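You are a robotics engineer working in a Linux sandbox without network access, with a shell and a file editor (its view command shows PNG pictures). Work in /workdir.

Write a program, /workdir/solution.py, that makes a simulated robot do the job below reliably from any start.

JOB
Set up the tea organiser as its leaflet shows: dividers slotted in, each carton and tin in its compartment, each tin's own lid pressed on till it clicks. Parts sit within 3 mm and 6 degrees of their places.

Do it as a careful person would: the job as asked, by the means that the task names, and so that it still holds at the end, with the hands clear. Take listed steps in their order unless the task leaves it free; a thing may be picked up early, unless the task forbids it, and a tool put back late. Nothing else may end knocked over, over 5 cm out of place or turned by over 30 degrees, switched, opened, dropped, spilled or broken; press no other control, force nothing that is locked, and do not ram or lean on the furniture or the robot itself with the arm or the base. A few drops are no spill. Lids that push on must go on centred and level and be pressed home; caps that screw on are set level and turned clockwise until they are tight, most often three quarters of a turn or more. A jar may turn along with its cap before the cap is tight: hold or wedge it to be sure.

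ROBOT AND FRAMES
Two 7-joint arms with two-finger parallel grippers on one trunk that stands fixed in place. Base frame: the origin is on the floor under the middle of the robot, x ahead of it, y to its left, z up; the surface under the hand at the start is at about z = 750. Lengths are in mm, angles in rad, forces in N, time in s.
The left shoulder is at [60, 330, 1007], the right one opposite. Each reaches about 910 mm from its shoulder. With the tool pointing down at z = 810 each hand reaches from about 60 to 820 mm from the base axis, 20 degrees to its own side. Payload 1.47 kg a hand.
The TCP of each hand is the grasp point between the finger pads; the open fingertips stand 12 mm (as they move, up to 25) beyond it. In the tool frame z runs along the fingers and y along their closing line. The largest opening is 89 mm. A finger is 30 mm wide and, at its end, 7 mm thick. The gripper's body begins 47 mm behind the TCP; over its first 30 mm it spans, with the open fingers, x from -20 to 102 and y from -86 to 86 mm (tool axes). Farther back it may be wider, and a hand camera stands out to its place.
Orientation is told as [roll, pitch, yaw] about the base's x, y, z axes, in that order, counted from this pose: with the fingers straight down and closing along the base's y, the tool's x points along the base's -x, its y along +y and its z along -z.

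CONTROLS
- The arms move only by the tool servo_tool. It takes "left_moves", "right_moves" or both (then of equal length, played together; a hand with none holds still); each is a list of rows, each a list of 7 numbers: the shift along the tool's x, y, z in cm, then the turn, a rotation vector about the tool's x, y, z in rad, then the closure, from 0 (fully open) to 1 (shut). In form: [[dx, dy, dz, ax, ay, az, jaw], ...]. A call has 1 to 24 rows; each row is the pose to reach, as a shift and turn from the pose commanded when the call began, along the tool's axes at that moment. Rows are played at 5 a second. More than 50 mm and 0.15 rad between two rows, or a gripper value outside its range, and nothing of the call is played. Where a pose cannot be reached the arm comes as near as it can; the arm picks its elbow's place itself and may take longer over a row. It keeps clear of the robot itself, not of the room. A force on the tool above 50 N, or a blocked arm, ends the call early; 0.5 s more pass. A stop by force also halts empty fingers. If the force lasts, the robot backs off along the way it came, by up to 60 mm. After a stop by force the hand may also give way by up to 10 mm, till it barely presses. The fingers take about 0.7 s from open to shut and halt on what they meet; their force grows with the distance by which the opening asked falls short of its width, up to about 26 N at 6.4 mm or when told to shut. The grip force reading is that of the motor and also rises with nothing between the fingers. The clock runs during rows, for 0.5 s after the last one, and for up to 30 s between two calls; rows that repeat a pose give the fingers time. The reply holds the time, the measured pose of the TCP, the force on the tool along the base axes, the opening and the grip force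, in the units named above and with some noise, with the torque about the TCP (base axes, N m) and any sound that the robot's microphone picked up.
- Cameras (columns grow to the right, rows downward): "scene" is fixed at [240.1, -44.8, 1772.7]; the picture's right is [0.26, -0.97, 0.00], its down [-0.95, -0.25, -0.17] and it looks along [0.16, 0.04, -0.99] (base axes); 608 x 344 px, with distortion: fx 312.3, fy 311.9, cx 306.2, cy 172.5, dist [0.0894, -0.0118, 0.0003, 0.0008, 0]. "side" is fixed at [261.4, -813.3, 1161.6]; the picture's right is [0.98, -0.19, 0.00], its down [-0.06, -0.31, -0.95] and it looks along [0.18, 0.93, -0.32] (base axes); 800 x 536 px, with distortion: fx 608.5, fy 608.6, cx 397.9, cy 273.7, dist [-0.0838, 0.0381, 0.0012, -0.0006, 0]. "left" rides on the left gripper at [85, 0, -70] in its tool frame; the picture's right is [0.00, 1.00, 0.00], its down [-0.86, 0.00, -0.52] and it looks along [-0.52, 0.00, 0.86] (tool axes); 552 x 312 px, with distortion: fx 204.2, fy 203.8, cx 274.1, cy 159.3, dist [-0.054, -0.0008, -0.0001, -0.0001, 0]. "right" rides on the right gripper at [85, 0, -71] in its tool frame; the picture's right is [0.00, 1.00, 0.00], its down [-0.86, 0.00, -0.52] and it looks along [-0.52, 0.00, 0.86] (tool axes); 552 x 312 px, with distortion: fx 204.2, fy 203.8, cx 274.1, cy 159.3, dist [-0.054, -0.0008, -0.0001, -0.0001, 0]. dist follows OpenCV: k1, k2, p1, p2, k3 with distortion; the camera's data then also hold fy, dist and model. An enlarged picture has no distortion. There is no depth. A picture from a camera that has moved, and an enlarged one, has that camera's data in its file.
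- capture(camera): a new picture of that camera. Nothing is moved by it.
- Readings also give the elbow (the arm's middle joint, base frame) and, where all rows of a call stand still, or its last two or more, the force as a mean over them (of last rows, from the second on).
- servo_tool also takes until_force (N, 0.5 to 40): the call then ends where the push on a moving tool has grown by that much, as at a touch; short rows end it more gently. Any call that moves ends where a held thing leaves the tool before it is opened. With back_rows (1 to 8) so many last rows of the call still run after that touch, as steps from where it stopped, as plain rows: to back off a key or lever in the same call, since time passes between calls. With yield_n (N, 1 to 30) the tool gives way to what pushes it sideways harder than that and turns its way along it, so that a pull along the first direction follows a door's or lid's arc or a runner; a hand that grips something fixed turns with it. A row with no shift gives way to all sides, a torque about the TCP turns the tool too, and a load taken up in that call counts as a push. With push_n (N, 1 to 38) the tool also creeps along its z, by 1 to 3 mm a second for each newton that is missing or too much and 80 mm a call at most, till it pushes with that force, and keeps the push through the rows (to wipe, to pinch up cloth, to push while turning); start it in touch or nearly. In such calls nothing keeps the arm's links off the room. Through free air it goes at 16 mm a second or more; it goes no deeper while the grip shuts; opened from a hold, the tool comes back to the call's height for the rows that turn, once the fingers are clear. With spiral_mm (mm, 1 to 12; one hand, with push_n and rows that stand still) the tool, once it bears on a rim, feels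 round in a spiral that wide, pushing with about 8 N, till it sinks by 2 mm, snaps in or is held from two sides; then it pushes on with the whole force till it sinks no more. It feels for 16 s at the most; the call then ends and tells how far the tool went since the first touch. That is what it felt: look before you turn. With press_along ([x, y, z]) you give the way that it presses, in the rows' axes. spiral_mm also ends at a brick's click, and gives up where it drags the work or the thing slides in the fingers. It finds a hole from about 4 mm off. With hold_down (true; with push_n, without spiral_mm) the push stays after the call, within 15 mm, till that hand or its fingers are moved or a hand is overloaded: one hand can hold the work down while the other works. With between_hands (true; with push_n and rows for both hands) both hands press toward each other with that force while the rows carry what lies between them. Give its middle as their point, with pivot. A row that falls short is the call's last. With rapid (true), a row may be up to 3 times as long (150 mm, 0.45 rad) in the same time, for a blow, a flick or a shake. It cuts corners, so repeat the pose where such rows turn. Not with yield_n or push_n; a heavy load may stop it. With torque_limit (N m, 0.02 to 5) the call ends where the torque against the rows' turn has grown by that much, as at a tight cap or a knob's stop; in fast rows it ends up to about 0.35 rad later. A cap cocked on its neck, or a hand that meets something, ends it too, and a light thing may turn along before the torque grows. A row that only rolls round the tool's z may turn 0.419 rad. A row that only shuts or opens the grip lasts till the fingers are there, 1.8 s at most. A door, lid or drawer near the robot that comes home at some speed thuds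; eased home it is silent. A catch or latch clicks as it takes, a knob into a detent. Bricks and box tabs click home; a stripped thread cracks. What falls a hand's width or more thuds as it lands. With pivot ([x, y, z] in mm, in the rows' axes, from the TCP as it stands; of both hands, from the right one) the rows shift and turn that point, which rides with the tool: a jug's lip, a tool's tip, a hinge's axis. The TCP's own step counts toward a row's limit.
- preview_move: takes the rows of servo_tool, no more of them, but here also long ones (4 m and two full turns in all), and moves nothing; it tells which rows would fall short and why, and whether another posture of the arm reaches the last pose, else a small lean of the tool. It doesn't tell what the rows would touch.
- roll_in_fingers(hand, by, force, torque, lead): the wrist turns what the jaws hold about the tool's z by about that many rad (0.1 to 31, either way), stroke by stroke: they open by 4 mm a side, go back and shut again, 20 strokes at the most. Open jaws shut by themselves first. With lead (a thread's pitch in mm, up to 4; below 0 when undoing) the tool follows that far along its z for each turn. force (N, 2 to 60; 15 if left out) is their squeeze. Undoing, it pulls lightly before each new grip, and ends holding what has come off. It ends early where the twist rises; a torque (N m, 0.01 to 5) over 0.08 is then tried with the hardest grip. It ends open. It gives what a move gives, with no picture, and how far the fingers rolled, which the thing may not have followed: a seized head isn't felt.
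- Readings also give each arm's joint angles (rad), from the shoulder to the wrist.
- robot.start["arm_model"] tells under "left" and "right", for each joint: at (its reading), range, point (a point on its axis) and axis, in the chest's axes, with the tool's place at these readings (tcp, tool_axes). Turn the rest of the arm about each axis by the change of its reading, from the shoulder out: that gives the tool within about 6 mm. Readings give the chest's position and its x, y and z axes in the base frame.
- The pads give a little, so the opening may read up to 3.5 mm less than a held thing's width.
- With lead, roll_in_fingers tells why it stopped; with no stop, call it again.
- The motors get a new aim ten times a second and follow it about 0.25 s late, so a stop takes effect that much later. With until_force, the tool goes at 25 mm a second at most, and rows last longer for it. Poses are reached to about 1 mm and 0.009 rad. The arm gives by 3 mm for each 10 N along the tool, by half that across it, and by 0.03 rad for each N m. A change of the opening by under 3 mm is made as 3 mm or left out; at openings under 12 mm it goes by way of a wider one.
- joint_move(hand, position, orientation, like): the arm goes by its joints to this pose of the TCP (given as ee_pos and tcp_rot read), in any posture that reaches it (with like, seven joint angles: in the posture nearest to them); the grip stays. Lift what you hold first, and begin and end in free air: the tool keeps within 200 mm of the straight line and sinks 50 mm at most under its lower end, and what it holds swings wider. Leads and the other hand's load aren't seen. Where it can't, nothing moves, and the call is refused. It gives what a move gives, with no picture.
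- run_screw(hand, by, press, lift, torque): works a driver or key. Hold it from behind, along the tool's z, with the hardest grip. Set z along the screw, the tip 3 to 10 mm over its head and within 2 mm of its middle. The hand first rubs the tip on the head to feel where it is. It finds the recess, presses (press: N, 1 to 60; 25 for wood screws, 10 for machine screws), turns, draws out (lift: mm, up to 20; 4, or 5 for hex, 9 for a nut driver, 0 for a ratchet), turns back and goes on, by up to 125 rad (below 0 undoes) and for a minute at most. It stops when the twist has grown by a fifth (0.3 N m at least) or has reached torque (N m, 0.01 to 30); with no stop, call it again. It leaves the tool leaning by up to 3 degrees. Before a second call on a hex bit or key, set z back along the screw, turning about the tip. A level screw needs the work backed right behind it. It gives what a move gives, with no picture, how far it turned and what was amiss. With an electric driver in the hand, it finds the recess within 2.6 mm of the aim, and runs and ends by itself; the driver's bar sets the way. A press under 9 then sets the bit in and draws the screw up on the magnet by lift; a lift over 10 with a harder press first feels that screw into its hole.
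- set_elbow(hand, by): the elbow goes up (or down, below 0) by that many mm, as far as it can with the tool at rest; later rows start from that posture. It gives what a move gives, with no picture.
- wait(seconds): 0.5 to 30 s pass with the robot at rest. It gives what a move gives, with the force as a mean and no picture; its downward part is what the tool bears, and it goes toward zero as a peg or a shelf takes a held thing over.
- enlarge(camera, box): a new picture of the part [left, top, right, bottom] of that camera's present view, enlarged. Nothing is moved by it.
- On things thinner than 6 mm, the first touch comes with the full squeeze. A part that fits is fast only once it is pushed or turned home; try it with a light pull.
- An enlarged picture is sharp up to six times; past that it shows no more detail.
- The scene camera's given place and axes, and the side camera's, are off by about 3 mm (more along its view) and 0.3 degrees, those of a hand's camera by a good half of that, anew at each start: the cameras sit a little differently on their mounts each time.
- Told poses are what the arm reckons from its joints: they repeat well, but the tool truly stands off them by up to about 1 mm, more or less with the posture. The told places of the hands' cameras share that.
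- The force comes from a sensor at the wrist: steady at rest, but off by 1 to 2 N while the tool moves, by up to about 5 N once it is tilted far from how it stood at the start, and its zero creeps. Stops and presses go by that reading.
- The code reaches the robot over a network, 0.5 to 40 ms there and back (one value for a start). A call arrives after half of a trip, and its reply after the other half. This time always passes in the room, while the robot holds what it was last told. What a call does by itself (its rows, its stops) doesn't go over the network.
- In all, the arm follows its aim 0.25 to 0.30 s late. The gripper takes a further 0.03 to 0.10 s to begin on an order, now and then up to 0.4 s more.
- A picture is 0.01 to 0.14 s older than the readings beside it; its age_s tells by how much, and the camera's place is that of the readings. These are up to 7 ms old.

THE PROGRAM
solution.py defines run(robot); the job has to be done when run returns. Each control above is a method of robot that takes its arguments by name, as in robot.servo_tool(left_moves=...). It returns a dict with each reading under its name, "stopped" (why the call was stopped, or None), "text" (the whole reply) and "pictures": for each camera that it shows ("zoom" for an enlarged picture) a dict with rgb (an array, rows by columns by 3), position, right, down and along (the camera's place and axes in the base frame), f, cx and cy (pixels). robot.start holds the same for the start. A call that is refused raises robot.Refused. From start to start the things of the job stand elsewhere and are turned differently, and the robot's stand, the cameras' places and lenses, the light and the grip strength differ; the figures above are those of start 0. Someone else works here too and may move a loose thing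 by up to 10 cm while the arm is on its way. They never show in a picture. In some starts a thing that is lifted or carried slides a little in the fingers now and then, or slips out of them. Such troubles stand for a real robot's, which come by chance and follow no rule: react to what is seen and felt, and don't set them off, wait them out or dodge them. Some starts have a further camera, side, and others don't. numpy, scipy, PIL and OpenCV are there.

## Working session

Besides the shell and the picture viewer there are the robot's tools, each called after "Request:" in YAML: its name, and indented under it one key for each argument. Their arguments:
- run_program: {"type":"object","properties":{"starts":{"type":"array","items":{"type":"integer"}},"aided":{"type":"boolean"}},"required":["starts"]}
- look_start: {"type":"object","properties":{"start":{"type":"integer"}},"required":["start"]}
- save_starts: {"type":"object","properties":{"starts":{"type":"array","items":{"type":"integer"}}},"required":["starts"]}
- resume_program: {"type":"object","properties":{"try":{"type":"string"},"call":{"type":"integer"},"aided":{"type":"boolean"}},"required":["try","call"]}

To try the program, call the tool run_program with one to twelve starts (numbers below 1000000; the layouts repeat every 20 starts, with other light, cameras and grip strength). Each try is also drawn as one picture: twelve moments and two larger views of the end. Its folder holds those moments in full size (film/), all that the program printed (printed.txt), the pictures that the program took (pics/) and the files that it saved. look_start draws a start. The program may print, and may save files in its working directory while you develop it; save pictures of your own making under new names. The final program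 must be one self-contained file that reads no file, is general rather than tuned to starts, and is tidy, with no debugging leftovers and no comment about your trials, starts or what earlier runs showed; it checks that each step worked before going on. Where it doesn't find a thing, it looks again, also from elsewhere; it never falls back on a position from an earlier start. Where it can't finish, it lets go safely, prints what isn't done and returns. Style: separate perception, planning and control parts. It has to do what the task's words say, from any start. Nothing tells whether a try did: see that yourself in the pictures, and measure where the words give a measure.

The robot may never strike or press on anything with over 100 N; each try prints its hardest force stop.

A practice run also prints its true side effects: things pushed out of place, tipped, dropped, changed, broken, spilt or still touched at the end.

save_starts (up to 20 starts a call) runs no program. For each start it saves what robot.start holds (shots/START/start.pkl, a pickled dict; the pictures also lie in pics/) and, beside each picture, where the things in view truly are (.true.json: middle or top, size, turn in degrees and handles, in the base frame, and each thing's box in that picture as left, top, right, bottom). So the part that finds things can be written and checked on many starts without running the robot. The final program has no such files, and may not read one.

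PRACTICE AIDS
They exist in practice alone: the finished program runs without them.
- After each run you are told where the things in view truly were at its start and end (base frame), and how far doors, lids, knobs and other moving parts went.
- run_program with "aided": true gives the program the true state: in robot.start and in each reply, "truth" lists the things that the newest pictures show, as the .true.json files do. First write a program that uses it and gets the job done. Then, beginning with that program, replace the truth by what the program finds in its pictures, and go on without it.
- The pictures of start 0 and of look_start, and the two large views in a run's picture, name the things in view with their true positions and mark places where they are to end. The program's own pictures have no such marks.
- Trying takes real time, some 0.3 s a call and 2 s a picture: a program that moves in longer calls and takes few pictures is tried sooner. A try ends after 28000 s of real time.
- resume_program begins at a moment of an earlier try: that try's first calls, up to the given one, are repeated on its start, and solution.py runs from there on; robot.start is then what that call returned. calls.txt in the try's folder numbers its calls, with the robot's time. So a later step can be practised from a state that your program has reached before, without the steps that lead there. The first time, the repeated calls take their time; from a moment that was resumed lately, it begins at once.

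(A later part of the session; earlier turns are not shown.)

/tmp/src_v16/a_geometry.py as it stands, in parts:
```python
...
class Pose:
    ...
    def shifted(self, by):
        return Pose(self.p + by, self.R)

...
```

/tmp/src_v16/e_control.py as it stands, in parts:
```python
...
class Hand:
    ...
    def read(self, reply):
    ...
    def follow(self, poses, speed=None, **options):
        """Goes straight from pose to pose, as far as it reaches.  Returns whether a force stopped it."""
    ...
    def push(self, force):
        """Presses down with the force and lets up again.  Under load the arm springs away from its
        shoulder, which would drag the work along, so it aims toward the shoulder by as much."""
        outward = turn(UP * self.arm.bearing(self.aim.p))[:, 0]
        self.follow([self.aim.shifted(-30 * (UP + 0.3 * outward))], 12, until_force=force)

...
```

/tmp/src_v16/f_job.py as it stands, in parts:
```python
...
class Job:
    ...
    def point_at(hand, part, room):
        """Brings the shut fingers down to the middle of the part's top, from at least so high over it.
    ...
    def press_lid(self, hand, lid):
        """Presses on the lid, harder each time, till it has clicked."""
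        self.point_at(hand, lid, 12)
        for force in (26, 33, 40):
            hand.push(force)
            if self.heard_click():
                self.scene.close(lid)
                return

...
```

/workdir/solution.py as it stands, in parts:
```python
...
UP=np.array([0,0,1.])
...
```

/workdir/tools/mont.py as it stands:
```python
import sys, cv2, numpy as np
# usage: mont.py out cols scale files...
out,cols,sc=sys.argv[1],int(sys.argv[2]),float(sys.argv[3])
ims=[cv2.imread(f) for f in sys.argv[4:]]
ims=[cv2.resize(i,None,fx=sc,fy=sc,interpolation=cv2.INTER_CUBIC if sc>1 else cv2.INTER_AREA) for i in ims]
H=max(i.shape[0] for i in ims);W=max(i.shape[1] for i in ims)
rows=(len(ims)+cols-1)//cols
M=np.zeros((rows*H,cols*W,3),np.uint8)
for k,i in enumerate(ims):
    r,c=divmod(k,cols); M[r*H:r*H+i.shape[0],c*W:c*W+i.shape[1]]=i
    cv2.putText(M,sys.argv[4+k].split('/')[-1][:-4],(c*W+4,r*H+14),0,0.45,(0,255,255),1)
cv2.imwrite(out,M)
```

Request:
resume_program:
  try: "065_start131"
  call: 470
  aided: true

```text
start 131: the program ran to its end; ended at 778 s after 2 calls; force stops 0; side effects: tea lid red is still touched; picture: runs/075_start131/film.png
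truly, at the start (base frame, mm): tea organiser middle [565.0, 52.0, 771.0], turned -89.0 degrees; long divider middle [438.0, 60.0, 772.0], turned -92.0 degrees; short divider middle [368.0, 63.0, 772.0], turned -92.0 degrees; short divider middle [403.0, 61.0, 772.0], turned -92.0 degrees; red tea tin middle [461.0, -110.0, 783.0], turned -94.0 degrees; green tea tin middle [371.0, -134.0, 783.0], turned -111.0 degrees; blue tea tin middle [558.0, -128.0, 783.0], turned -139.0 degrees; sugar carton middle [471.0, 214.0, 794.0], turned -31.0 degrees; stirrer carton middle [578.0, 225.0, 806.0], turned -144.0 degrees; sweetener carton middle [374.0, 254.0, 784.0], turned 9.0 degrees; red tin lid middle [718.0, -1.0, 755.0], turned -59.0 degrees; green tin lid middle [682.0, -128.0, 755.0], turned -74.0 degrees; blue tin lid middle [709.0, 242.0, 755.0], turned 28.0 degrees; large paper cup middle [393.0, 390.0, 796.0], turned -43.0 degrees; divider stand middle [403.0, 61.0, 757.0], turned -92.0 degrees; medium paper cup middle [553.0, 365.0, 789.0], turned -70.0 degrees
truly, at the end (base frame, mm): tea organiser middle [565.0, 51.0, 771.0], turned -89.0 degrees; long divider middle [566.0, 51.0, 774.0], turned -89.0 degrees; short divider middle [566.0, 19.0, 774.0], turned 1.0 degrees; short divider middle [565.0, 83.0, 774.0], turned 1.0 degrees; red tea tin middle [533.0, 116.0, 789.0], turned -92.0 degrees; green tea tin middle [535.0, 50.0, 789.0], turned -88.0 degrees; blue tea tin middle [534.0, -15.0, 789.0], turned -89.0 degrees; sugar carton middle [597.0, 116.0, 800.0], turned 1.0 degrees; stirrer carton middle [597.0, 51.0, 812.0], turned -178.0 degrees; sweetener carton middle [598.0, -13.0, 790.0], turned 1.0 degrees; red tin lid middle [533.0,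 116.0, 819.0], turned 40.0 degrees; green tin lid middle [535.0, 50.0, 819.0], turned -61.0 degrees; blue tin lid middle [709.0, 242.0, 755.0], turned 28.0 degrees; divider stand middle [403.0, 61.0, 757.0], turned -92.0 degrees; medium paper cup middle [553.0, 365.0, 789.0], turned -70.0 degrees; large paper cup middle [393.0, 390.0, 796.0], turned -43.0 degrees
C t 778.5 [532.2, 113.8, 848.8] [-1.3, -0.5, 2.5] heard: snap stopped in row 15  lid [([533.0, 116.0, 819.0], 0, [814.0, 825.0])] tin [([533.0, 116.0, 789.0], 0)]
```

```bash
cd /workdir && python3 - <<'E'
import re
p='src/e_control.py';s=open(p).read()
old="self.follow([self.aim.shifted(-30 * (UP + 0.3 * outward))], 12, until_force=force)"
new="self.follow([self.aim.shifted(-(15 + force) * (UP + 0.3 * outward))], 12, until_force=force)"
assert old in s;open(p,'w').write(s.replace(old,new))
p='src/f_job.py';s=open(p).read()
old='''        """Presses on the lid, harder each time, till it has clicked."""
        self.point_at(hand, lid, 12)
        for force in (26, 33, 40):
'''
new='''        """Presses on the lid till it has clicked, and with force to spare, as it sinks home only then."""
        self.point_at(hand, lid, 12)
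        for force in (33, 40):
'''
assert old in s;open(p,'w').write(s.replace(old,new))
E
awk 'length>110' src/*.py | head; python3 tools/build.py tools/x_debug.py; md5sum solution.py
```

```text
3350df20e66014a4e9c8c7a07fe85120  solution.py
```

Request:
run_program:
  starts: [131,81,82]
  aided: true

```text
start 131: the program ran to its end; ended at 906 s after 574 calls; force stops 0; side effects: none; picture: runs/076_start131/film.png
truly, at the start (base frame, mm): tea organiser middle [565.0, 52.0, 771.0], turned -89.0 degrees; long divider middle [438.0, 60.0, 772.0], turned -92.0 degrees; short divider middle [368.0, 63.0, 772.0], turned -92.0 degrees; short divider middle [403.0, 61.0, 772.0], turned -92.0 degrees; red tea tin middle [461.0, -110.0, 783.0], turned -94.0 degrees; green tea tin middle [371.0, -134.0, 783.0], turned -111.0 degrees; blue tea tin middle [558.0, -128.0, 783.0], turned -139.0 degrees; sugar carton middle [471.0, 214.0, 794.0], turned -31.0 degrees; stirrer carton middle [578.0, 225.0, 806.0], turned -144.0 degrees; sweetener carton middle [374.0, 254.0, 784.0], turned 9.0 degrees; red tin lid middle [718.0, -1.0, 755.0], turned -59.0 degrees; green tin lid middle [682.0, -128.0, 755.0], turned -74.0 degrees; blue tin lid middle [709.0, 242.0, 755.0], turned 28.0 degrees; large paper cup middle [393.0, 390.0, 796.0], turned -43.0 degrees; divider stand middle [403.0, 61.0, 757.0], turned -92.0 degrees; medium paper cup middle [553.0, 365.0, 789.0], turned -70.0 degrees
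truly, at the end (base frame, mm): tea organiser middle [565.0, 52.0, 771.0], turned -89.0 degrees; long divider middle [565.0, 52.0, 774.0], turned -89.0 degrees; short divider middle [566.0, 19.0, 774.0], turned 2.0 degrees; short divider middle [564.0, 84.0, 774.0], turned 1.0 degrees; red tea tin middle [532.0, 115.0, 789.0], turned -87.0 degrees; green tea tin middle [532.0, 51.0, 789.0], turned -88.0 degrees; blue tea tin middle [533.0, -14.0, 789.0], turned -90.0 degrees; sugar carton middle [596.0, 116.0, 800.0], turned 2.0 degrees; stirrer carton middle [598.0, 52.0, 812.0], turned -178.0 degrees; sweetener carton middle [600.0, -12.0, 790.0], turned 2.0 degrees; red tin lid middle [532.0, 115.0, 819.0], turned 47.0 degrees; green tin lid middle [532.0, 51.0, 819.0], turned -49.0 degrees; blue tin lid middle [533.0, -14.0, 819.0], turned -1.0 degrees; large paper cup middle [393.0, 390.0, 796.0], turned -43.0 degrees; small paper cup middle [388.0, 510.0, 780.0], turned -43.0 degrees; medium paper cup middle [513.0, 460.0, 789.0], turned -43.0 degrees
truly, parts that move: pizza box right front ear turns from 90 (shut) to 0 (open) degrees: -0 at the start, -0 to -0 on the way, -0 at the end
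GRADE n 12 worst 1.6 mm 2 deg
117 t200 left short divider it slipped out of the fingers
368 t0 blue tin it is not where it was seen
514 t812 red tin the fingers did not get to it
calls 572 setbacks 3 real 585

start 81: the program ran to its end; ended at 709 s after 467 calls; force stops 0; side effects: none; picture: runs/076_start81/film.png
truly, at the start (base frame, mm): tea organiser middle [541.0, -6.0, 771.0], turned -91.0 degrees; long divider middle [421.0, -1.0, 772.0], turned -95.0 degrees; short divider middle [351.0, 5.0, 772.0], turned -95.0 degrees; short divider middle [386.0, 2.0, 772.0], turned -95.0 degrees; red tea tin middle [464.0, -177.0, 783.0], turned -50.0 degrees; green tea tin middle [375.0, -176.0, 783.0], turned 131.0 degrees; blue tea tin middle [566.0, -198.0, 783.0], turned -113.0 degrees; sugar carton middle [521.0, 168.0, 794.0], turned 111.0 degrees; stirrer carton middle [714.0, 187.0, 806.0], turned 94.0 degrees; sweetener carton middle [427.0, 224.0, 784.0], turned -127.0 degrees; red tin lid middle [694.0, -50.0, 755.0], turned -104.0 degrees; green tin lid middle [666.0, -162.0, 755.0], turned -109.0 degrees; blue tin lid middle [685.0, 45.0, 755.0], turned -8.0 degrees; large paper cup middle [393.0, 340.0, 796.0], turned -43.0 degrees; divider stand middle [386.0, 2.0, 757.0], turned -95.0 degrees; medium paper cup middle [553.0, 315.0, 789.0], turned -70.0 degrees
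truly, at the end (base frame, mm): tea organiser middle [541.0, -5.0, 771.0], turned -91.0 degrees; long divider middle [542.0, -5.0, 774.0], turned -91.0 degrees; short divider middle [541.0, -37.0, 774.0], turned 179.0 degrees; short divider middle [542.0, 28.0, 774.0], turned 179.0 degrees; red tea tin middle [510.0, 61.0, 789.0], turned -91.0 degrees; green tea tin middle [510.0, -4.0, 789.0], turned -91.0 degrees; blue tea tin middle [508.0, -70.0, 789.0], turned -91.0 degrees; sugar carton middle [575.0, 59.0, 800.0], turned 89.0 degrees; stirrer carton middle [574.0, -7.0, 812.0], turned -1.0 degrees; sweetener carton middle [573.0, -70.0, 790.0], turned 179.0 degrees; red tin lid middle [510.0, 61.0, 819.0], turned -51.0 degrees; green tin lid middle [510.0, -4.0, 819.0], turned -87.0 degrees; blue tin lid middle [508.0, -70.0, 819.0], turned -129.0 degrees; small paper cup middle [388.0, 460.0, 780.0], turned -43.0 degrees; large paper cup middle [393.0, 340.0, 796.0], turned -43.0 degrees; large paper cup middle [393.0, 595.0, 783.0], turned 46.0 degrees
GRADE n 12 worst 1.6 mm 0 deg

calls 466 setbacks 0 real 444

start 82: the program ran to its end; ended at 967 s after 552 calls; force stops 0; side effects: none; picture: runs/076_start82/film.png
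truly, at the start (base frame, mm): tea organiser middle [526.0, 31.0, 771.0], turned -96.0 degrees; long divider middle [410.0, 5.0, 772.0], turned -92.0 degrees; short divider middle [340.0, 7.0, 772.0], turned -92.0 degrees; short divider middle [375.0, 6.0, 772.0], turned -92.0 degrees; red tea tin middle [480.0, -159.0, 783.0], turned 94.0 degrees; green tea tin middle [369.0, -147.0, 783.0], turned -56.0 degrees; blue tea tin middle [638.0, -185.0, 783.0], turned -25.0 degrees; sugar carton middle [702.0, 190.0, 794.0], turned -129.0 degrees; stirrer carton middle [622.0, 204.0, 806.0], turned 85.0 degrees; sweetener carton middle [390.0, 187.0, 784.0], turned 144.0 degrees; red tin lid middle [694.0, -41.0, 755.0], turned -60.0 degrees; green tin lid middle [410.0, -247.0, 755.0], turned -6.0 degrees; blue tin lid middle [679.0, 80.0, 755.0], turned -143.0 degrees; large paper cup middle [393.0, 340.0, 796.0], turned -43.0 degrees; medium paper cup middle [553.0, 315.0, 789.0], turned -70.0 degrees; medium paper cup middle [513.0, 410.0, 789.0], turned -43.0 degrees
truly, at the end (base frame, mm): tea organiser middle [527.0, 31.0, 771.0], turned -96.0 degrees; long divider middle [527.0, 31.0, 774.0], turned -97.0 degrees; short divider middle [524.0, -1.0, 774.0], turned -7.0 degrees; short divider middle [531.0, 64.0, 774.0], turned -7.0 degrees; red tea tin middle [503.0, 100.0, 789.0], turned -98.0 degrees; green tea tin middle [495.0, 34.0, 789.0], turned -96.0 degrees; blue tea tin middle [487.0, -30.0, 789.0], turned -97.0 degrees; sugar carton middle [567.0, 92.0, 800.0], turned 173.0 degrees; stirrer carton middle [560.0, 27.0, 812.0], turned 84.0 degrees; sweetener carton middle [552.0, -37.0, 790.0], turned 84.0 degrees; red tin lid middle [503.0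, 100.0, 819.0], turned -6.0 degrees; green tin lid middle [495.0, 34.0, 819.0], turned 18.0 degrees; blue tin lid middle [487.0, -30.0, 819.0], turned -166.0 degrees; small paper cup middle [388.0, 460.0, 780.0], turned -43.0 degrees; large paper cup middle [393.0, 340.0, 796.0], turned -43.0 degrees; large paper cup middle [393.0, 595.0, 783.0], turned 46.0 degrees
GRADE n 12 worst 1.8 mm 2 deg
196 t298 sweetener carton it slipped out of the fingers
210 t0 sweetener carton it is not where it was seen
328 t518 red tin it slipped out of the fingers
348 t0 red tin it was not found
387 t690 red tin it slipped out of the fingers
calls 551 setbacks 5 real 632
```

```bash
cd /workdir && for s in 131 81 82; do echo == $s; grep -B1 "until_force': 33}" runs/076_start$s/trace.txt >/dev/null; grep "CHECK .* tin\|until_force': 33}\|point_at" runs/076_start$s/trace.txt | cut -c1-190; done; sed -n '/^50[5-9] /,/^545 /p' runs/076_start131/trace.txt | cut -c1-200 | head -70
```

```text
== 131
182 t298 point_at left left short divider(564.1 83.8 756.0|1.1 t0.0) -> 816.76
335 t0 CHECK green tin tin seen [-0.9 -0.7] true [ 0.4 -0.5] doubt False
361 t0 CHECK red tin tin seen [-0.1  1.2] true [0.4 0.6] doubt False
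400 t0 CHECK blue tin tin seen [0.7 0.1] true [1.4 0.3] doubt False
432 t667 point_at right green lid(532.1 51.2 815.0|23.7 t0.0) -> 850.76
433 t671    s r 21 {'until_force': 33} [531.3, 49.9, 849.1] [0.009, -0.002, -0.628] w 0.0 F [-0.9, -1.3, 2.8] [0.02, 0.01, 0.0] q [ 0.6  0.6  0.1 -1.8]  stopped in row 15 (right hand): the f
437 t0 CHECK green tin closed tin seen [-0.9 -1.1] true [ 0.4 -0.5] doubt False
461 t716 point_at right red lid(532.8 115.0 815.0|106.2 t0.0) -> 850.76
462 t720    s r 21 {'until_force': 33} [532.8, 115.0, 848.9] [0.037, -0.005, -0.634] w 0.0 F [-0.2, -0.6, 1.6] [0.05, -0.02, 0.0] q [ 0.5  0.7  0.4 -1.6]  stopped in row 16 (right hand): the
466 t0 CHECK red tin closed tin seen [-0.5  1.8] true [0.5 1.6] doubt False
489 t769 point_at left blue lid(533.4 -15.4 815.0|-28.7 t0.0) -> 850.76
490 t772    s l 21 {'until_force': 33} [532.8, -14.4, 849.0] [-0.014, -0.005, 0.679] w 0.0 F [-0.3, 0.4, 3.3] [0.06, 0.03, 0.0] q [ 0.4  0.5  0.3 -1.7]  stopped in row 14 (left hand): the fo
494 t0 CHECK blue tin closed tin seen [ 2.  -0.6] true [2.4 0.3] doubt False
498 t0 CHECK blue tin closed tin seen [1.5 0.4] true [2.4 0.3] doubt False
509 t0 CHECK red tin closed tin seen [0.4 2.6] true [0.5 1.6] doubt False
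526 t0 CHECK blue tin closed tin seen [1.7 0.4] true [2.4 0.3] doubt False
539 t0 CHECK blue tin closed tin seen [-0.4 -0.5] true [ 0.4 -0.6] doubt False
549 t0 CHECK red tin closed tin seen [-0.5  1.7] true [0.5 1.6] doubt False
564 t0 CHECK red tin closed tin seen [0.2 0.4] true [1.4 0.6] doubt False
== 81
302 t0 CHECK green tin tin seen [-0.2  0.8] true [-0.5  1.5] doubt False
328 t0 CHECK red tin tin seen [-0.6  0.5] true [-0.4  0.4] doubt False
356 t0 CHECK blue tin tin seen [ 0.9 -0. ] true [ 0.6 -0.4] doubt False
385 t578 point_at right green lid(510.6 -4.2 815.0|21.7 t0.0) -> 850.76
386 t581    s r 21 {'until_force': 33} [509.9, -4.8, 849.0] [-0.007, 0.009, 3.128] w 0.0 F [-0.3, -0.8, 3.1] [-0.01, 0.12, 0.02] q [0.5 0.4 0.2 0.7]  stopped in row 14 (right hand): the forc
390 t0 CHECK green tin closed tin seen [0.1 1.1] true [-0.5  1.5] doubt False
424 t638 point_at right red lid(510.1 62.1 815.0|51.6 t0.0) -> 850.76
425 t642    s r 21 {'until_force': 33} [508.4, 61.1, 848.9] [0.014, -0.006, -0.667] w 0.0 F [-0.5, -0.6, 2.6] [-0.02, 0.02, 0.02] q [ 0.5  0.5  0.3 -1.6]  stopped in row 14 (right hand): the
429 t0 CHECK red tin closed tin seen [-0.6 -0.8] true [-0.4  0.4] doubt False
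453 t688 point_at left blue lid(508.6 -70.1 815.0|-121.0 t0.0) -> 850.76
454 t692    s l 21 {'until_force': 33} [508.7, -69.2, 849.0] [-0.011, -0.004, 0.773] w 0.0 F [-1.0, 0.8, 3.3] [0.03, 0.03, 0.0] q [ 0.4  0.6  0.4 -1.5]  stopped in row 15 (left hand): the fo
458 t0 CHECK blue tin closed tin seen [ 1.2 -0.3] true [0.6 0.6] doubt False
== 82
318 t0 CHECK green tin tin seen [0.3 0.9] true [0.3 1.4] doubt False
422 t0 CHECK red tin tin seen [0.2 0.4] true [-0.1  1.5] doubt False
452 t0 CHECK blue tin tin seen [-0.2 -0.3] true [-0.2 -0.9] doubt False
481 t852 point_at right green lid(496.2 34.0 815.0|23.5 t0.0) -> 850.76
482 t856    s r 21 {'until_force': 33} [495.6, 33.4, 848.4] [-0.007, 0.005, 3.027] w 0.0 F [-0.6, -0.9, 2.5] [0.07, 0.05, 0.02] q [-1.8 -0.6  2.4  0.5]  stopped in row 13 (right hand): the f
486 t0 CHECK green tin closed tin seen [1.  1.1] true [0.4 0.4] doubt False
509 t898 point_at right red lid(502.5 99.2 815.0|53.5 t0.0) -> 850.76
510 t902    s r 21 {'until_force': 33} [503.1, 98.8, 849.2] [0.033, -0.004, -0.763] w 0.0 F [-0.4, -1.3, 1.9] [0.06, 0.01, 0.02] q [ 0.5  0.6  0.3 -1.5]  stopped in row 16 (right hand): the 
514 t0 CHECK red tin closed tin seen [-0.6  0.6] true [-0.6  0.3] doubt False
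538 t946 point_at left blue lid(486.7 -28.9 815.0|-21.6 t0.0) -> 850.76
539 t949    s l 21 {'until_force': 33} [486.3, -27.9, 848.7] [-0.012, -0.005, 0.67] w 0.0 F [-0.4, 1.2, 2.4] [-0.03, 0.05, 0.01] q [ 0.6  0.4  0.1 -1.7]  stopped in row 14 (left hand): the f
543 t0 CHECK blue tin closed tin seen [ 0.4 -1.2] true [-0.2 -0.9] doubt False
505 t0 look_around right -> 
505 t0 sight organiser(565.7 50.7 750.0|-88.7 t0.0) -> True
505 t0 sight sweetener carton(599.8 -13.3 756.0|1.5 t0.0) -> True
505 t0 sight sugar carton(596.2 115.0 756.0|91.7 t0.0) -> True
505 t0 sight stirrer carton(598.9 50.5 756.0|0.9 t0.0) -> True
505 t0 sight green tin(532.5 50.4 756.0|-88.7 t0.0) -> True
505 t0 sight red tin(533.8 114.9 756.0|-88.7 t0.0) -> True
505 t0 sight blue tin(534.6 -17.1 756.0|-88.7 t0.0) -> True
505 t0 inspect -> None
505 t0 plan_move red tin(533.8 114.9 756.0|-88.7 t0.0) -> plan L w55 gap 2.3 grip(0.0 0.0 75.8|-127.5 t180.0) dir[ 0.  0. -1.]
506 t801    j r 0  [339.8, -470.6, 1060.5] [0.002, 0.0, 0.578] w 88.8 F [-0.2, -0.2, -0.7] [0.03, -0.04, 0.0] q [-0.4 -0.6 -0.   2.1]   
507 t804    j l 0  [534.5, 114.3, 949.4] [-0.005, 0.0, 2.506] w 88.8 F [0.2, -0.2, 0.1] [0.04, 0.02, 0.01] q [-0.5  0.3  1.   0. ]   
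507 t804 reach_for red tin(533.8 114.9 756.0|-88.7 t0.0) -> left
508 t0 sight organiser(565.2 51.5 750.0|-88.7 t0.0) -> True
509 t0 sight red tin(533.8 115.4 756.0|-88.6 t0.0) -> True
509 t0 check left red tin(533.8 115.4 756.0|-88.6 t0.0) -> None
509 t0 CHECK red tin closed tin seen [0.4 2.6] true [0.5 1.6] doubt False
510 t806    s l 2  [534.2, 114.7, 949.3] [-0.005, 0.0, 2.506] w 60.0 F [0.1, -0.3, 0.2] [0.06, 0.0, 0.01] q [-0.5  0.3  1.   0. ]   
511 t810    s l 3 {'until_force': 4.0} [533.1, 114.6, 858.4] [-0.005, 0.0, 2.505] w 60.0 F [0.2, -0.2, 0.3] [0.03, 0.03, 0.01] q [-0.4  0.5  0.9  0.1]   
512 t0 sight red tin(533.4 115.2 756.0|-88.6 t0.0) -> True
512 t0 watch left red tin(533.4 115.2 756.0|-88.6 t0.0) -> 
512 t0    misfit [-0.18 -0.54  0.   -5.   -0.01 -5.66]
513 t811    s l 1 {'until_force': 4.0} [534.5, 114.9, 842.6] [-0.003, 0.002, 2.506] w 60.0 F [0.1, 0.3, 1.5] [0.01, -0.01, 0.01] q [-0.4  0.5  0.9  0.1]  stopped in row 1 (left hand): the force on the
514 t812    s l 2  [532.6, 114.7, 858.7] [0.001, -0.003, 2.513] w 60.0 F [0.1, -0.3, 0.1] [0.04, 0.01, 0.0] q [-0.4  0.5  0.9  0.1]   
514 t812 take left red tin(533.4 115.2 756.0|-88.6 t0.0) SETBACK the fingers did not get to it
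514 t812 move_to_seat left red tin(533.4 115.2 756.0|-88.6 t0.0) SETBACK the fingers did not get to it
514 t812 bring_home red tin(533.4 115.2 756.0|-88.6 t0.0) SETBACK the fingers did not get to it
514 t812 MOVE FAILED red tin the fingers did not get to it
515 t814    s l 4  [532.8, 115.0, 949.4] [0.001, -0.002, 2.513] w 60.0 F [0.2, -0.3, 0.1] [0.05, 0.01, 0.0] q [-0.5  0.3  1.   0. ]   
516 t815    s l 2  [532.8, 115.0, 949.4] [0.001, -0.002, 2.513] w 88.8 F [0.1, -0.3, 0.1] [0.06, 0.0, 0.0] q [-0.5  0.3  1.   0. ]   
517 t818    j l 0  [492.3, 86.6, 968.7] [0.003, 0.0, 0.527] w 88.8 F [0.3, -0.2, 0.1] [0.04, 0.03, 0.0] q [-0.6  0.2  1.2 -1.9]   
519 t821    j l 0  [578.4, 94.4, 968.5] [0.0, -0.002, 2.716] w 88.8 F [0.1, -0.2, -0.3] [0.04, 0.01, 0.0] q [-0.1  0.4  0.7  0.2]   
521 t824    j l 0  [528.3, 164.5, 969.6] [0.003, -0.002, -1.381] w 88.8 F [0.4, -1.0, 0.3] [0.13, 0.04, 0.01] q [-0.8  0.2  1.3  2.3]   
522 t0 look_around left -> 
522 t0 sight organiser(565.3 51.2 750.0|-88.6 t0.0) -> True
522 t0 REFIND organiser(565.3 51.2 750.0|-88.6 t0.0) True in None 1s err [ 0.3 -0.8  0. ] true [565.0, 52.0, 771.0] -89.0 0
522 t0 sight red tin(533.1 115.4 756.0|-88.6 t0.0) -> True
522 t0 REFIND red tin(533.1 115.4 756.0|-88.6 t0.0) True in organiser 1s err [ 0.1 -0.6  2. ] true [533.0, 116.0, 789.0] -87.0 0
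522 t0 find stand(402.9 61.3 750.0|87.3 t0.0) -> True
522 t0 look_for red tin(533.1 115.4 756.0|-88.6 t0.0) -> None
522 t0 plan_move blue tin(534.4 -16.7 756.0|-88.6 t0.0) -> plan R w55 gap 2.3 grip(0.0 0.0 75.8|-45.0 t180.0) dir[ 0.  0. -1.]
523 t829    j l 0  [339.3, 469.8, 1060.3] [0.0, -0.003, -0.574] w 88.8 F [0.3, -0.4, 0.1] [0.07, 0.03, 0.01] q [-0.4 -0.6 -0.   2.1]   
524 t832    j r 0  [534.8, -15.8, 949.2] [-0.002, 0.0, -2.332] w 88.8 F [-0.6, 0.0, -0.3] [0.0, -0.11, 0.0] q [ 0.   0.4  0.7 -0. ]   
524 t832 reach_for blue tin(534.4 -16.7 756.0|-88.6 t0.0) -> right
525 t0 sight organiser(565.8 50.7 750.0|-88.8 t0.0) -> True
526 t0 sight blue tin(535.1 -16.7 756.0|-88.8 t0.0) -> True
526 t0 check right blue tin(535.1 -16.7 756.0|-88.8 t0.0) -> None
526 t0 CHECK blue tin closed tin seen [1.7 0.4] true [2.4 0.3] doubt False
527 t834    s r 2  [534.8, -16.2, 949.4] [-0.002, 0.0, -2.334] w 59.6 F [-0.6, -0.4, -0.6] [0.05, -0.11, 0.0] q [ 0.   0.4  0.7 -0. ]   
528 t838    s r 3 {'until_force': 4.0} [534.8, -16.8, 858.9] [-0.002, 0.0, -2.334] w 59.6 F [-0.2, 0.0, -0.8] [0.01, -0.05, 0.0] q [0.  0.5 0.7 0. ]   
529 t0 sight blue tin(535.3 -16.8 756.0|-88.8 t0.0) -> True
529 t0 watch right blue tin(535.3 -16.8 756.0|-88.8 t0.0) -> 
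529 t0    misfit [ 0.35  0.44  0.   -2.    0.    1.15]
530 t840    s r 1 {'until_force': 4.0} [534.2, -16.5, 831.8] [-0.002, 0.0, -2.332] w 59.6 F [-0.5, -0.3, -0.5] [0.05, -0.1, 0.0] q [0.  0.6 0.6 0. ]   
531 t841    s r 2  [534.3, -16.6, 832.0] [-0.002, 0.0, -2.334] w 54.4 F [-0.5, -0.1, -0.7] [0.02, -0.1, 0.0] q [0.  0.6 0.6 0. ]   
531 t841 take right blue tinNone -> None
531 t841    misfit [ 0.89 -1.91 -9.8  -0.   -0.   -2.  ]
532 t842    s r 3  [533.3, -14.6, 841.6] [-0.002, 0.0, -2.332] w 54.4 F [-0.2, -0.3, -1.3] [0.04, -0.05, 0.01] q [0.  0.6 0.6 0. ]   
532 t842    misfit [ 0.13  0.21 -0.2  -0.   -0.   -0.  ]
533 t844    s r 1 {'until_force': 4.0} [533.4, -14.7, 841.2] [-0.002, 0.0, -2.334] w 54.4 F [-0.4, -0.3, -1.2] [0.04, -0.09, 0.0] q [0.  0.6 0.6 0. ]   
534 t846    s r 16 {'until_force': 3.0} [533.4, -15.0, 832.0] [-0.002, 0.0, -2.334] w 54.4 F [-0.5, -0.4, -0.5] [0.08, -0.1, 0.0] q [0.  0.6 0.6 0. ]  stopped in row 11 (right hand): the force on the 
534 t846 put right -> 0.20
535 t848    s r 2  [533.4, -15.0, 832.0] [-0.002, 0.0, -2.334] w 59.2 F [-0.4, -0.4, -0.6] [0.06, -0.08, 0.0] q [0.  0.6 0.6 0. ]   
535 t848 move_to_seat right blue tin(534.7 -15.0 756.0|-88.8 t0.0) -> None
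536 t849    s r 4  [533.5, -14.4, 949.5] [-0.002, 0.002, -2.334] w 59.2 F [-0.1, -0.2, -0.7] [0.02, -0.04, 0.0] q [ 0.   0.4  0.7 -0. ]   
537 t850    s r 2  [533.5, -14.4, 949.5] [-0.002, 0.0, -2.334] w 88.8 F [-0.3, -0.2, -0.8] [0.02, -0.06, 0.0] q [ 0.   0.4  0.7 -0. ]   
538 t0 sight organiser(565.6 50.4 750.0|-88.8 t0.0) -> True
539 t0 sight blue tin(533.9 -14.8 756.0|-88.8 t0.0) -> True
539 t0 check right blue tin(533.9 -14.8 756.0|-88.8 t0.0) -> None
539 t0 CHECK blue tin closed tin seen [-0.4 -0.5] true [ 0.4 -0.6] doubt False
```

```bash
cd /workdir && sed -i 's/for force in (33, 40):/for force in (30, 40):/' src/f_job.py && python3 tools/build.py && md5sum solution.py && cp solution.py /tmp/solution_final_v17.py && rm -rf /tmp/src_v17 && cp -r src /tmp/src_v17 && diff /tmp/solution_final_v16.py solution.py; python3 -m pyflakes solution.py 2>/dev/null; grep -n "print(\|open(" solution.py; cat tools/grade.py
```

```text
6209033a4a1d58c24f022175895ceb84  solution.py
1858c1858
<         self.follow([self.aim.shifted(-30 * (UP + 0.3 * outward))], 12, until_force=force)
---
>         self.follow([self.aim.shifted(-(15 + force) * (UP + 0.3 * outward))], 12, until_force=force)
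2212c2212
<         """Presses on the lid, harder each time, till it has clicked."""
---
>         """Presses on the lid till it has clicked, and with force to spare, as it sinks home only then."""
2214c2214
<         for force in (26, 33, 40):
---
>         for force in (30, 40):
2419:        print(f'Stopped ({setback}). Not done: {", ".join(left) or "the last check"}.')
# grade.py: reads lines "START: x y yaw of organiser; then 12 x (x y z yaw)" in the order of the printed list
import sys,numpy as np
N=['long','short','short','red','green','blue','sugar','stirrer','sweet','rlid','glid','blid']
W=[(0,0,774,0,180),(32.5,0,774,90,180),(32.5,0,774,90,180),(-65,-32.5,789,0,360),(0,-32.5,789,0,360),(65,-32.5,789,0,360),(-65,32.5,800,0,90),(0,32.5,812,0,90),(65,32.5,790,0,90),(-65,-32.5,819,0,1e-9),(0,-32.5,819,0,1e-9),(65,-32.5,819,0,1e-9)]
for l in sys.stdin:
    if ':' not in l: continue
    s,r=l.split(':');g=[np.array(x.split(),float) for x in r.split(';')];o=g[0];a=np.radians(o[2]);R=np.array([[np.cos(a),np.sin(a)],[-np.sin(a),np.cos(a)]]);out=[]
    for n,w,p in zip(N,W,g[1:]):
        q=R@(p[:2]-o[:2])
        if n=='short': q[0]=abs(q[0])
        t=0 if len(p)<4 else abs((p[3]-o[2]-w[3]+w[4]/2)%w[4]-w[4]/2)
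        out.append((np.linalg.norm(np.r_[q,p[2]]-w[:3]),t,n))
    d=max(out);t=max(out,key=lambda x:x[1]);print(s,len(out),'worst %.1f mm (%s), %.0f deg (%s)'%(d[0],d[2],t[1],t[2]))
```

Request:
run_program:
  starts: [135,136,137,138,139,140]

```text
start 135: the program ran to its end; ended at 716 s after 482 calls; force stops 0; side effects: none; picture: runs/077_start135/film.png
truly, at the start (base frame, mm): tea organiser middle [445.0, 10.0, 771.0], turned -94.0 degrees; long divider middle [312.0, 55.0, 772.0], turned -80.0 degrees; short divider middle [243.0, 43.0, 772.0], turned -80.0 degrees; short divider middle [277.0, 49.0, 772.0], turned -80.0 degrees; red tea tin middle [377.0, -198.0, 783.0], turned -31.0 degrees; green tea tin middle [286.0, -114.0, 783.0], turned 36.0 degrees; blue tea tin middle [494.0, -172.0, 783.0], turned -31.0 degrees; sugar carton middle [411.0, 199.0, 794.0], turned 74.0 degrees; stirrer carton middle [589.0, 166.0, 806.0], turned 35.0 degrees; sweetener carton middle [327.0, 216.0, 784.0], turned -75.0 degrees; red tin lid middle [579.0, -118.0, 755.0], turned -107.0 degrees; green tin lid middle [597.0, -201.0, 755.0], turned -103.0 degrees; blue tin lid middle [606.0, 70.0, 755.0], turned 2.0 degrees; medium paper cup middle [453.0, 315.0, 789.0], turned -70.0 degrees; large paper cup middle [293.0, 340.0, 796.0], turned -43.0 degrees; pizza square middle [545.0, -356.0, 769.0], turned -86.0 degrees
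truly, at the end (base frame, mm): tea organiser middle [445.0, 9.0, 771.0], turned -94.0 degrees; long divider middle [445.0, 9.0, 774.0], turned -94.0 degrees; short divider middle [443.0, -23.0, 774.0], turned -4.0 degrees; short divider middle [448.0, 42.0, 774.0], turned -4.0 degrees; red tea tin middle [417.0, 76.0, 789.0], turned -94.0 degrees; green tea tin middle [414.0, 12.0, 789.0], turned -94.0 degrees; blue tea tin middle [408.0, -53.0, 789.0], turned -94.0 degrees; sugar carton middle [483.0, 71.0, 800.0], turned 86.0 degrees; stirrer carton middle [478.0, 6.0, 812.0], turned -4.0 degrees; sweetener carton middle [474.0, -58.0, 790.0], turned -94.0 degrees; red tin lid middle [417.0, 76.0, 819.0], turned -80.0 degrees; green tin lid middle [414.0, 12.0, 819.0], turned -68.0 degrees; blue tin lid middle [408.0, -53.0, 819.0], turned -17.0 degrees; medium paper cup middle [413.0, 410.0, 789.0], turned -43.0 degrees; small paper cup middle [288.0, 460.0, 780.0], turned -43.0 degrees; large paper cup middle [293.0, 340.0, 796.0], turned -43.0 degrees

start 136: the program ran to its end; ended at 1820 s after 690 calls; force stops 0; side effects: tea tin green on the floor; picture: runs/077_start136/film.png
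truly, at the start (base frame, mm): tea organiser middle [455.0, -57.0, 771.0], turned -85.0 degrees; long divider middle [304.0, -18.0, 772.0], turned -93.0 degrees; short divider middle [234.0, -14.0, 772.0], turned -93.0 degrees; short divider middle [269.0, -16.0, 772.0], turned -93.0 degrees; red tea tin middle [356.0, -234.0, 783.0], turned 11.0 degrees; green tea tin middle [268.0, -254.0, 783.0], turned 177.0 degrees; blue tea tin middle [474.0, -230.0, 783.0], turned 25.0 degrees; sugar carton middle [404.0, 165.0, 794.0], turned -173.0 degrees; stirrer carton middle [608.0, 72.0, 806.0], turned -18.0 degrees; sweetener carton middle [309.0, 180.0, 784.0], turned -168.0 degrees; red tin lid middle [586.0, -166.0, 755.0], turned -78.0 degrees; green tin lid middle [610.0, -15.0, 755.0], turned -21.0 degrees; blue tin lid middle [521.0, 144.0, 755.0], turned 171.0 degrees; large paper cup middle [293.0, 290.0, 796.0], turned -43.0 degrees; medium paper cup middle [453.0, 265.0, 789.0], turned -70.0 degrees; divider stand middle [269.0, -16.0, 757.0], turned -93.0 degrees
truly, at the end (base frame, mm): tea organiser middle [455.0, -56.0, 771.0], turned -85.0 degrees; long divider middle [455.0, -56.0, 774.0], turned -85.0 degrees; short divider middle [458.0, -88.0, 774.0], turned -175.0 degrees; short divider middle [452.0, -23.0, 774.0], turned -175.0 degrees; red tea tin middle [358.0, -236.0, 783.0], turned 2.0 degrees; green tea tin middle [362.0, -731.0, 33.0], turned 167.0 degrees; blue tea tin middle [474.0, -230.0, 783.0], turned 25.0 degrees; sugar carton middle [482.0, 12.0, 800.0], turned -175.0 degrees; stirrer carton middle [488.0, -54.0, 812.0], turned 5.0 degrees; sweetener carton middle [493.0, -117.0, 790.0], turned -175.0 degrees; red tin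 lid middle [586.0, -166.0, 755.0], turned -78.0 degrees; green tin lid middle [610.0, -15.0, 755.0], turned -21.0 degrees; blue tin lid middle [521.0, 144.0, 755.0], turned 171.0 degrees; small paper cup middle [288.0, 410.0, 780.0], turned -43.0 degrees; medium paper cup middle [413.0, 360.0, 789.0], turned -43.0 degrees; large paper cup middle [293.0, 545.0, 783.0], turned 47.0 degrees
Stopped (green tin: it was not found). Not done: green tin, red tin, blue tin, green lid, red lid, blue lid.

start 137: the program ran to its end; ended at 111 s after 56 calls; force stops 0; side effects: none; picture: runs/077_start137/film.png
truly, at the start (base frame, mm): tea organiser middle [502.0, -65.0, 771.0], turned -89.0 degrees; long divider middle [369.0, -82.0, 772.0], turned -78.0 degrees; short divider middle [301.0, -96.0, 772.0], turned -78.0 degrees; short divider middle [335.0, -89.0, 772.0], turned -78.0 degrees; red tea tin middle [406.0, -231.0, 783.0], turned 85.0 degrees; green tea tin middle [299.0, -234.0, 783.0], turned -96.0 degrees; blue tea tin middle [509.0, -249.0, 783.0], turned 25.0 degrees; sugar carton middle [407.0, 92.0, 794.0], turned -180.0 degrees; stirrer carton middle [521.0, 129.0, 806.0], turned 53.0 degrees; sweetener carton middle [323.0, 182.0, 784.0], turned 97.0 degrees; red tin lid middle [635.0, -127.0, 755.0], turned -135.0 degrees; green tin lid middle [630.0, -228.0, 755.0], turned 166.0 degrees; blue tin lid middle [630.0, -32.0, 755.0], turned -88.0 degrees; pizza square middle [595.0, -406.0, 769.0], turned -86.0 degrees; pizza square middle [675.0, -406.0, 769.0], turned -95.0 degrees; pizza square middle [595.0, -484.0, 769.0], turned -93.0 degrees
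truly, at the end (base frame, mm): tea organiser middle [502.0, -65.0, 771.0], turned -89.0 degrees; long divider middle [369.0, -82.0, 772.0], turned -78.0 degrees; short divider middle [301.0, -96.0, 772.0], turned -78.0 degrees; short divider middle [335.0, -89.0, 772.0], turned -78.0 degrees; red tea tin middle [406.0, -231.0, 783.0], turned 85.0 degrees; green tea tin middle [299.0, -234.0, 783.0], turned -96.0 degrees; blue tea tin middle [509.0, -249.0, 783.0], turned 25.0 degrees; sugar carton middle [407.0, 92.0, 794.0], turned -180.0 degrees; stirrer carton middle [521.0, 129.0, 806.0], turned 53.0 degrees; sweetener carton middle [323.0, 182.0, 784.0], turned 97.0 degrees; red tin lid middle [635.0, -127.0, 755.0], turned -135.0 degrees; green tin lid middle [630.0, -228.0, 755.0], turned 166.0 degrees; blue tin lid middle [630.0, -32.0, 755.0], turned -88.0 degrees; small paper cup middle [338.0, 410.0, 780.0], turned -43.0 degrees; large paper cup middle [343.0, 545.0, 783.0], turned 47.0 degrees; large paper cup middle [343.0, 290.0, 796.0], turned -43.0 degrees
Stopped (the organiser is not where it was seen). Not done: long divider, left short divider, right short divider, sweetener carton, sugar carton, stirrer carton, green tin, red tin, blue tin, green lid, red lid, blue lid.

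start 138: the program ran to its end; ended at 656 s after 434 calls; force stops 0; side effects: none; picture: runs/077_start138/film.png
truly, at the start (base frame, mm): tea organiser middle [482.0, -43.0, 771.0], turned -83.0 degrees; long divider middle [361.0, -25.0, 772.0], turned -89.0 degrees; short divider middle [291.0, -25.0, 772.0], turned -89.0 degrees; short divider middle [326.0, -25.0, 772.0], turned -89.0 degrees; red tea tin middle [308.0, -191.0, 783.0], turned 107.0 degrees; green tea tin middle [339.0, -272.0, 783.0], turned -8.0 degrees; blue tea tin middle [583.0, -225.0, 783.0], turned 35.0 degrees; sugar carton middle [451.0, 121.0, 794.0], turned -88.0 degrees; stirrer carton middle [555.0, 139.0, 806.0], turned -130.0 degrees; sweetener carton middle [314.0, 168.0, 784.0], turned 112.0 degrees; red tin lid middle [629.0, -137.0, 755.0], turned -107.0 degrees; green tin lid middle [462.0, -255.0, 755.0], turned -65.0 degrees; blue tin lid middle [623.0, -22.0, 755.0], turned -3.0 degrees; pizza square middle [595.0, -406.0, 769.0], turned -86.0 degrees; pizza square middle [675.0, -406.0, 769.0], turned -95.0 degrees; large paper cup middle [343.0, 290.0, 796.0], turned -43.0 degrees
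truly, at the end (base frame, mm): tea organiser middle [482.0, -43.0, 771.0], turned -83.0 degrees; long divider middle [483.0, -43.0, 774.0], turned -83.0 degrees; short divider middle [487.0, -75.0, 774.0], turned -173.0 degrees; short divider middle [479.0, -10.0, 774.0], turned -173.0 degrees; red tea tin middle [442.0, 17.0, 789.0], turned -83.0 degrees; green tea tin middle [450.0, -47.0, 789.0], turned -84.0 degrees; blue tea tin middle [458.0, -111.0, 789.0], turned -84.0 degrees; sugar carton middle [506.0, 26.0, 800.0], turned -83.0 degrees; stirrer carton middle [515.0, -40.0, 812.0], turned -173.0 degrees; sweetener carton middle [522.0, -103.0, 790.0], turned 97.0 degrees; red tin lid middle [442.0, 17.0, 819.0], turned -86.0 degrees; green tin lid middle [450.0, -47.0, 819.0], turned -42.0 degrees; blue tin lid middle [458.0, -111.0, 819.0], turned -4.0 degrees; small paper cup middle [338.0, 410.0, 780.0], turned -43.0 degrees; large paper cup middle [343.0, 545.0, 783.0], turned 46.0 degrees; large paper cup middle [343.0, 290.0, 796.0], turned -43.0 degrees

start 139: the program ran to its end; ended at 731 s after 477 calls; force stops 0; side effects: none; picture: runs/077_start139/film.png
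truly, at the start (base frame, mm): tea organiser middle [566.0, -97.0, 771.0], turned -91.0 degrees; long divider middle [430.0, -141.0, 772.0], turned -81.0 degrees; short divider middle [361.0, -152.0, 772.0], turned -81.0 degrees; short divider middle [395.0, -147.0, 772.0], turned -81.0 degrees; red tea tin middle [515.0, -300.0, 783.0], turned -85.0 degrees; green tea tin middle [434.0, -319.0, 783.0], turned 169.0 degrees; blue tea tin middle [599.0, -282.0, 783.0], turned -109.0 degrees; sugar carton middle [427.0, 12.0, 794.0], turned 78.0 degrees; stirrer carton middle [473.0, 99.0, 806.0], turned 176.0 degrees; sweetener carton middle [356.0, 94.0, 784.0], turned -65.0 degrees; red tin lid middle [697.0, -13.0, 755.0], turned 17.0 degrees; green tin lid middle [684.0, -267.0, 755.0], turned 151.0 degrees; blue tin lid middle [693.0, -139.0, 755.0], turned -52.0 degrees; large paper cup middle [393.0, 240.0, 796.0], turned -43.0 degrees; medium paper cup middle [553.0, 215.0, 789.0], turned -70.0 degrees; divider stand middle [395.0, -147.0, 757.0], turned -81.0 degrees
truly, at the end (base frame, mm): tea organiser middle [567.0, -97.0, 771.0], turned -91.0 degrees; long divider middle [567.0, -97.0, 774.0], turned -91.0 degrees; short divider middle [567.0, -129.0, 774.0], turned 180.0 degrees; short divider middle [567.0, -65.0, 774.0], turned -1.0 degrees; red tea tin middle [534.0, -32.0, 789.0], turned -90.0 degrees; green tea tin middle [535.0, -98.0, 789.0], turned -90.0 degrees; blue tea tin middle [533.0, -161.0, 789.0], turned -91.0 degrees; sugar carton middle [600.0, -34.0, 800.0], turned 90.0 degrees; stirrer carton middle [600.0, -99.0, 812.0], turned 180.0 degrees; sweetener carton middle [599.0, -162.0, 790.0], turned -91.0 degrees; red tin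 lid middle [534.0, -32.0, 819.0], turned 136.0 degrees; green tin lid middle [535.0, -98.0, 819.0], turned 173.0 degrees; blue tin lid middle [533.0, -161.0, 819.0], turned -120.0 degrees; large paper cup middle [393.0, 495.0, 783.0], turned 47.0 degrees; small paper cup middle [388.0, 360.0, 780.0], turned -43.0 degrees; large paper cup middle [393.0, 240.0, 796.0], turned -43.0 degrees

start 140: the program ran to its end; ended at 671 s after 439 calls; force stops 0; side effects: none; picture: runs/077_start140/film.png
truly, at the start (base frame, mm): tea organiser middle [472.0, -23.0, 771.0], turned -98.0 degrees; long divider middle [348.0, -39.0, 772.0], turned -89.0 degrees; short divider middle [278.0, -40.0, 772.0], turned -89.0 degrees; short divider middle [313.0, -39.0, 772.0], turned -89.0 degrees; red tea tin middle [396.0, -194.0, 783.0], turned -86.0 degrees; green tea tin middle [315.0, -190.0, 783.0], turned -168.0 degrees; blue tea tin middle [541.0, -197.0, 783.0], turned -113.0 degrees; sugar carton middle [502.0, 164.0, 794.0], turned -9.0 degrees; stirrer carton middle [625.0, 188.0, 806.0], turned 51.0 degrees; sweetener carton middle [382.0, 199.0, 784.0], turned 140.0 degrees; red tin lid middle [647.0, 96.0, 755.0], turned 58.0 degrees; green tin lid middle [636.0, -85.0, 755.0], turned -6.0 degrees; blue tin lid middle [650.0, -4.0, 755.0], turned 99.0 degrees; large paper cup middle [343.0, 340.0, 796.0], turned -43.0 degrees; divider stand middle [313.0, -39.0, 757.0], turned -89.0 degrees; medium paper cup middle [503.0, 315.0, 789.0], turned -70.0 degrees
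truly, at the end (base frame, mm): tea organiser middle [472.0, -22.0, 771.0], turned -98.0 degrees; long divider middle [472.0, -22.0, 774.0], turned -98.0 degrees; short divider middle [468.0, -54.0, 774.0], turned 172.0 degrees; short divider middle [477.0, 10.0, 774.0], turned -8.0 degrees; red tea tin middle [450.0, 47.0, 789.0], turned -98.0 degrees; green tea tin middle [440.0, -18.0, 789.0], turned -98.0 degrees; blue tea tin middle [431.0, -82.0, 789.0], turned -98.0 degrees; sugar carton middle [513.0, 37.0, 800.0], turned -8.0 degrees; stirrer carton middle [505.0, -28.0, 812.0], turned -8.0 degrees; sweetener carton middle [496.0, -91.0, 790.0], turned 83.0 degrees; red tin lid middle [450.0, 47.0, 819.0], turned 43.0 degrees; green tin lid middle [440.0, -18.0, 819.0], turned 9.0 degrees; blue tin lid middle [431.0, -82.0, 819.0], turned 107.0 degrees; small paper cup middle [338.0, 460.0, 780.0], turned -43.0 degrees; large paper cup middle [343.0, 340.0, 796.0], turned -43.0 degrees; medium paper cup middle [463.0, 410.0, 789.0], turned -43.0 degrees
truly, parts that move: pizza box right front ear turns from 90 (shut) to 0 (open) degrees: -0 at the start, -0 to -0 on the way, -0 at the end
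```

```bash
cd /workdir && cat runs/077_start137/calls.txt | awk '{printf "%s %s %s | ", $1,$2,$4} END {print ""}' | fold -w 200; ls runs/077_start137/pics | grep png | tr '\n' ' '; python3 tools/mont.py /tmp/m137.png 4 0.75 $(ls runs/077_start137/pics/*zoom.png runs/077_start137/pics/*_left.png runs/077_start137/pics/*_right.png 2>/dev/null | sort | head -16)
```

```text
1 3.1 joint_move | 2 5.8 joint_move | 3 5.8 enlarge | 4 11.7 joint_move | 5 11.7 capture | 6 17.0 joint_move | 7 17.0 capture | 8 21.1 joint_move | 9 27.6 joint_move | 10 27.6 capture | 11 32.9 joint_
move | 12 32.9 capture | 13 41.9 joint_move | 14 42.9 servo_tool | 15 42.9 enlarge | 16 43.9 servo_tool | 17 46.2 joint_move | 18 47.1 servo_tool | 19 47.1 enlarge | 20 48.1 servo_tool | 21 50.5 joint
_move | 22 51.5 servo_tool | 23 51.5 enlarge | 24 52.5 servo_tool | 25 55.2 joint_move | 26 56.2 servo_tool | 27 56.2 enlarge | 28 58.0 servo_tool | 29 60.0 joint_move | 30 60.1 enlarge | 31 65.5 join
t_move | 32 65.5 capture | 33 70.8 joint_move | 34 70.8 capture | 35 75.2 joint_move | 36 78.5 joint_move | 37 78.5 capture | 38 83.7 joint_move | 39 83.8 capture | 40 93.0 joint_move | 41 94.0 servo_
tool | 42 94.0 enlarge | 43 95.0 servo_tool | 44 97.3 joint_move | 45 98.2 servo_tool | 46 98.3 enlarge | 47 99.3 servo_tool | 48 101.7 joint_move | 49 102.6 servo_tool | 50 102.7 enlarge | 51 103.6 s
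ervo_tool | 52 106.3 joint_move | 53 107.3 servo_tool | 54 107.3 enlarge | 55 109.3 servo_tool | 56 111.3 joint_move | 
000_left.png 000_right.png 000_scene.png 000_side.png 004_zoom.png 007_right.png 010_right.png 014_left.png 017_left.png 021_zoom.png 026_zoom.png 030_zoom.png 035_zoom.png 039_zoom.png 042_right.png 045_right.png 049_left.png 052_left.png 056_zoom.png 061_zoom.png 065_zoom.png 070_zoom.png 
```

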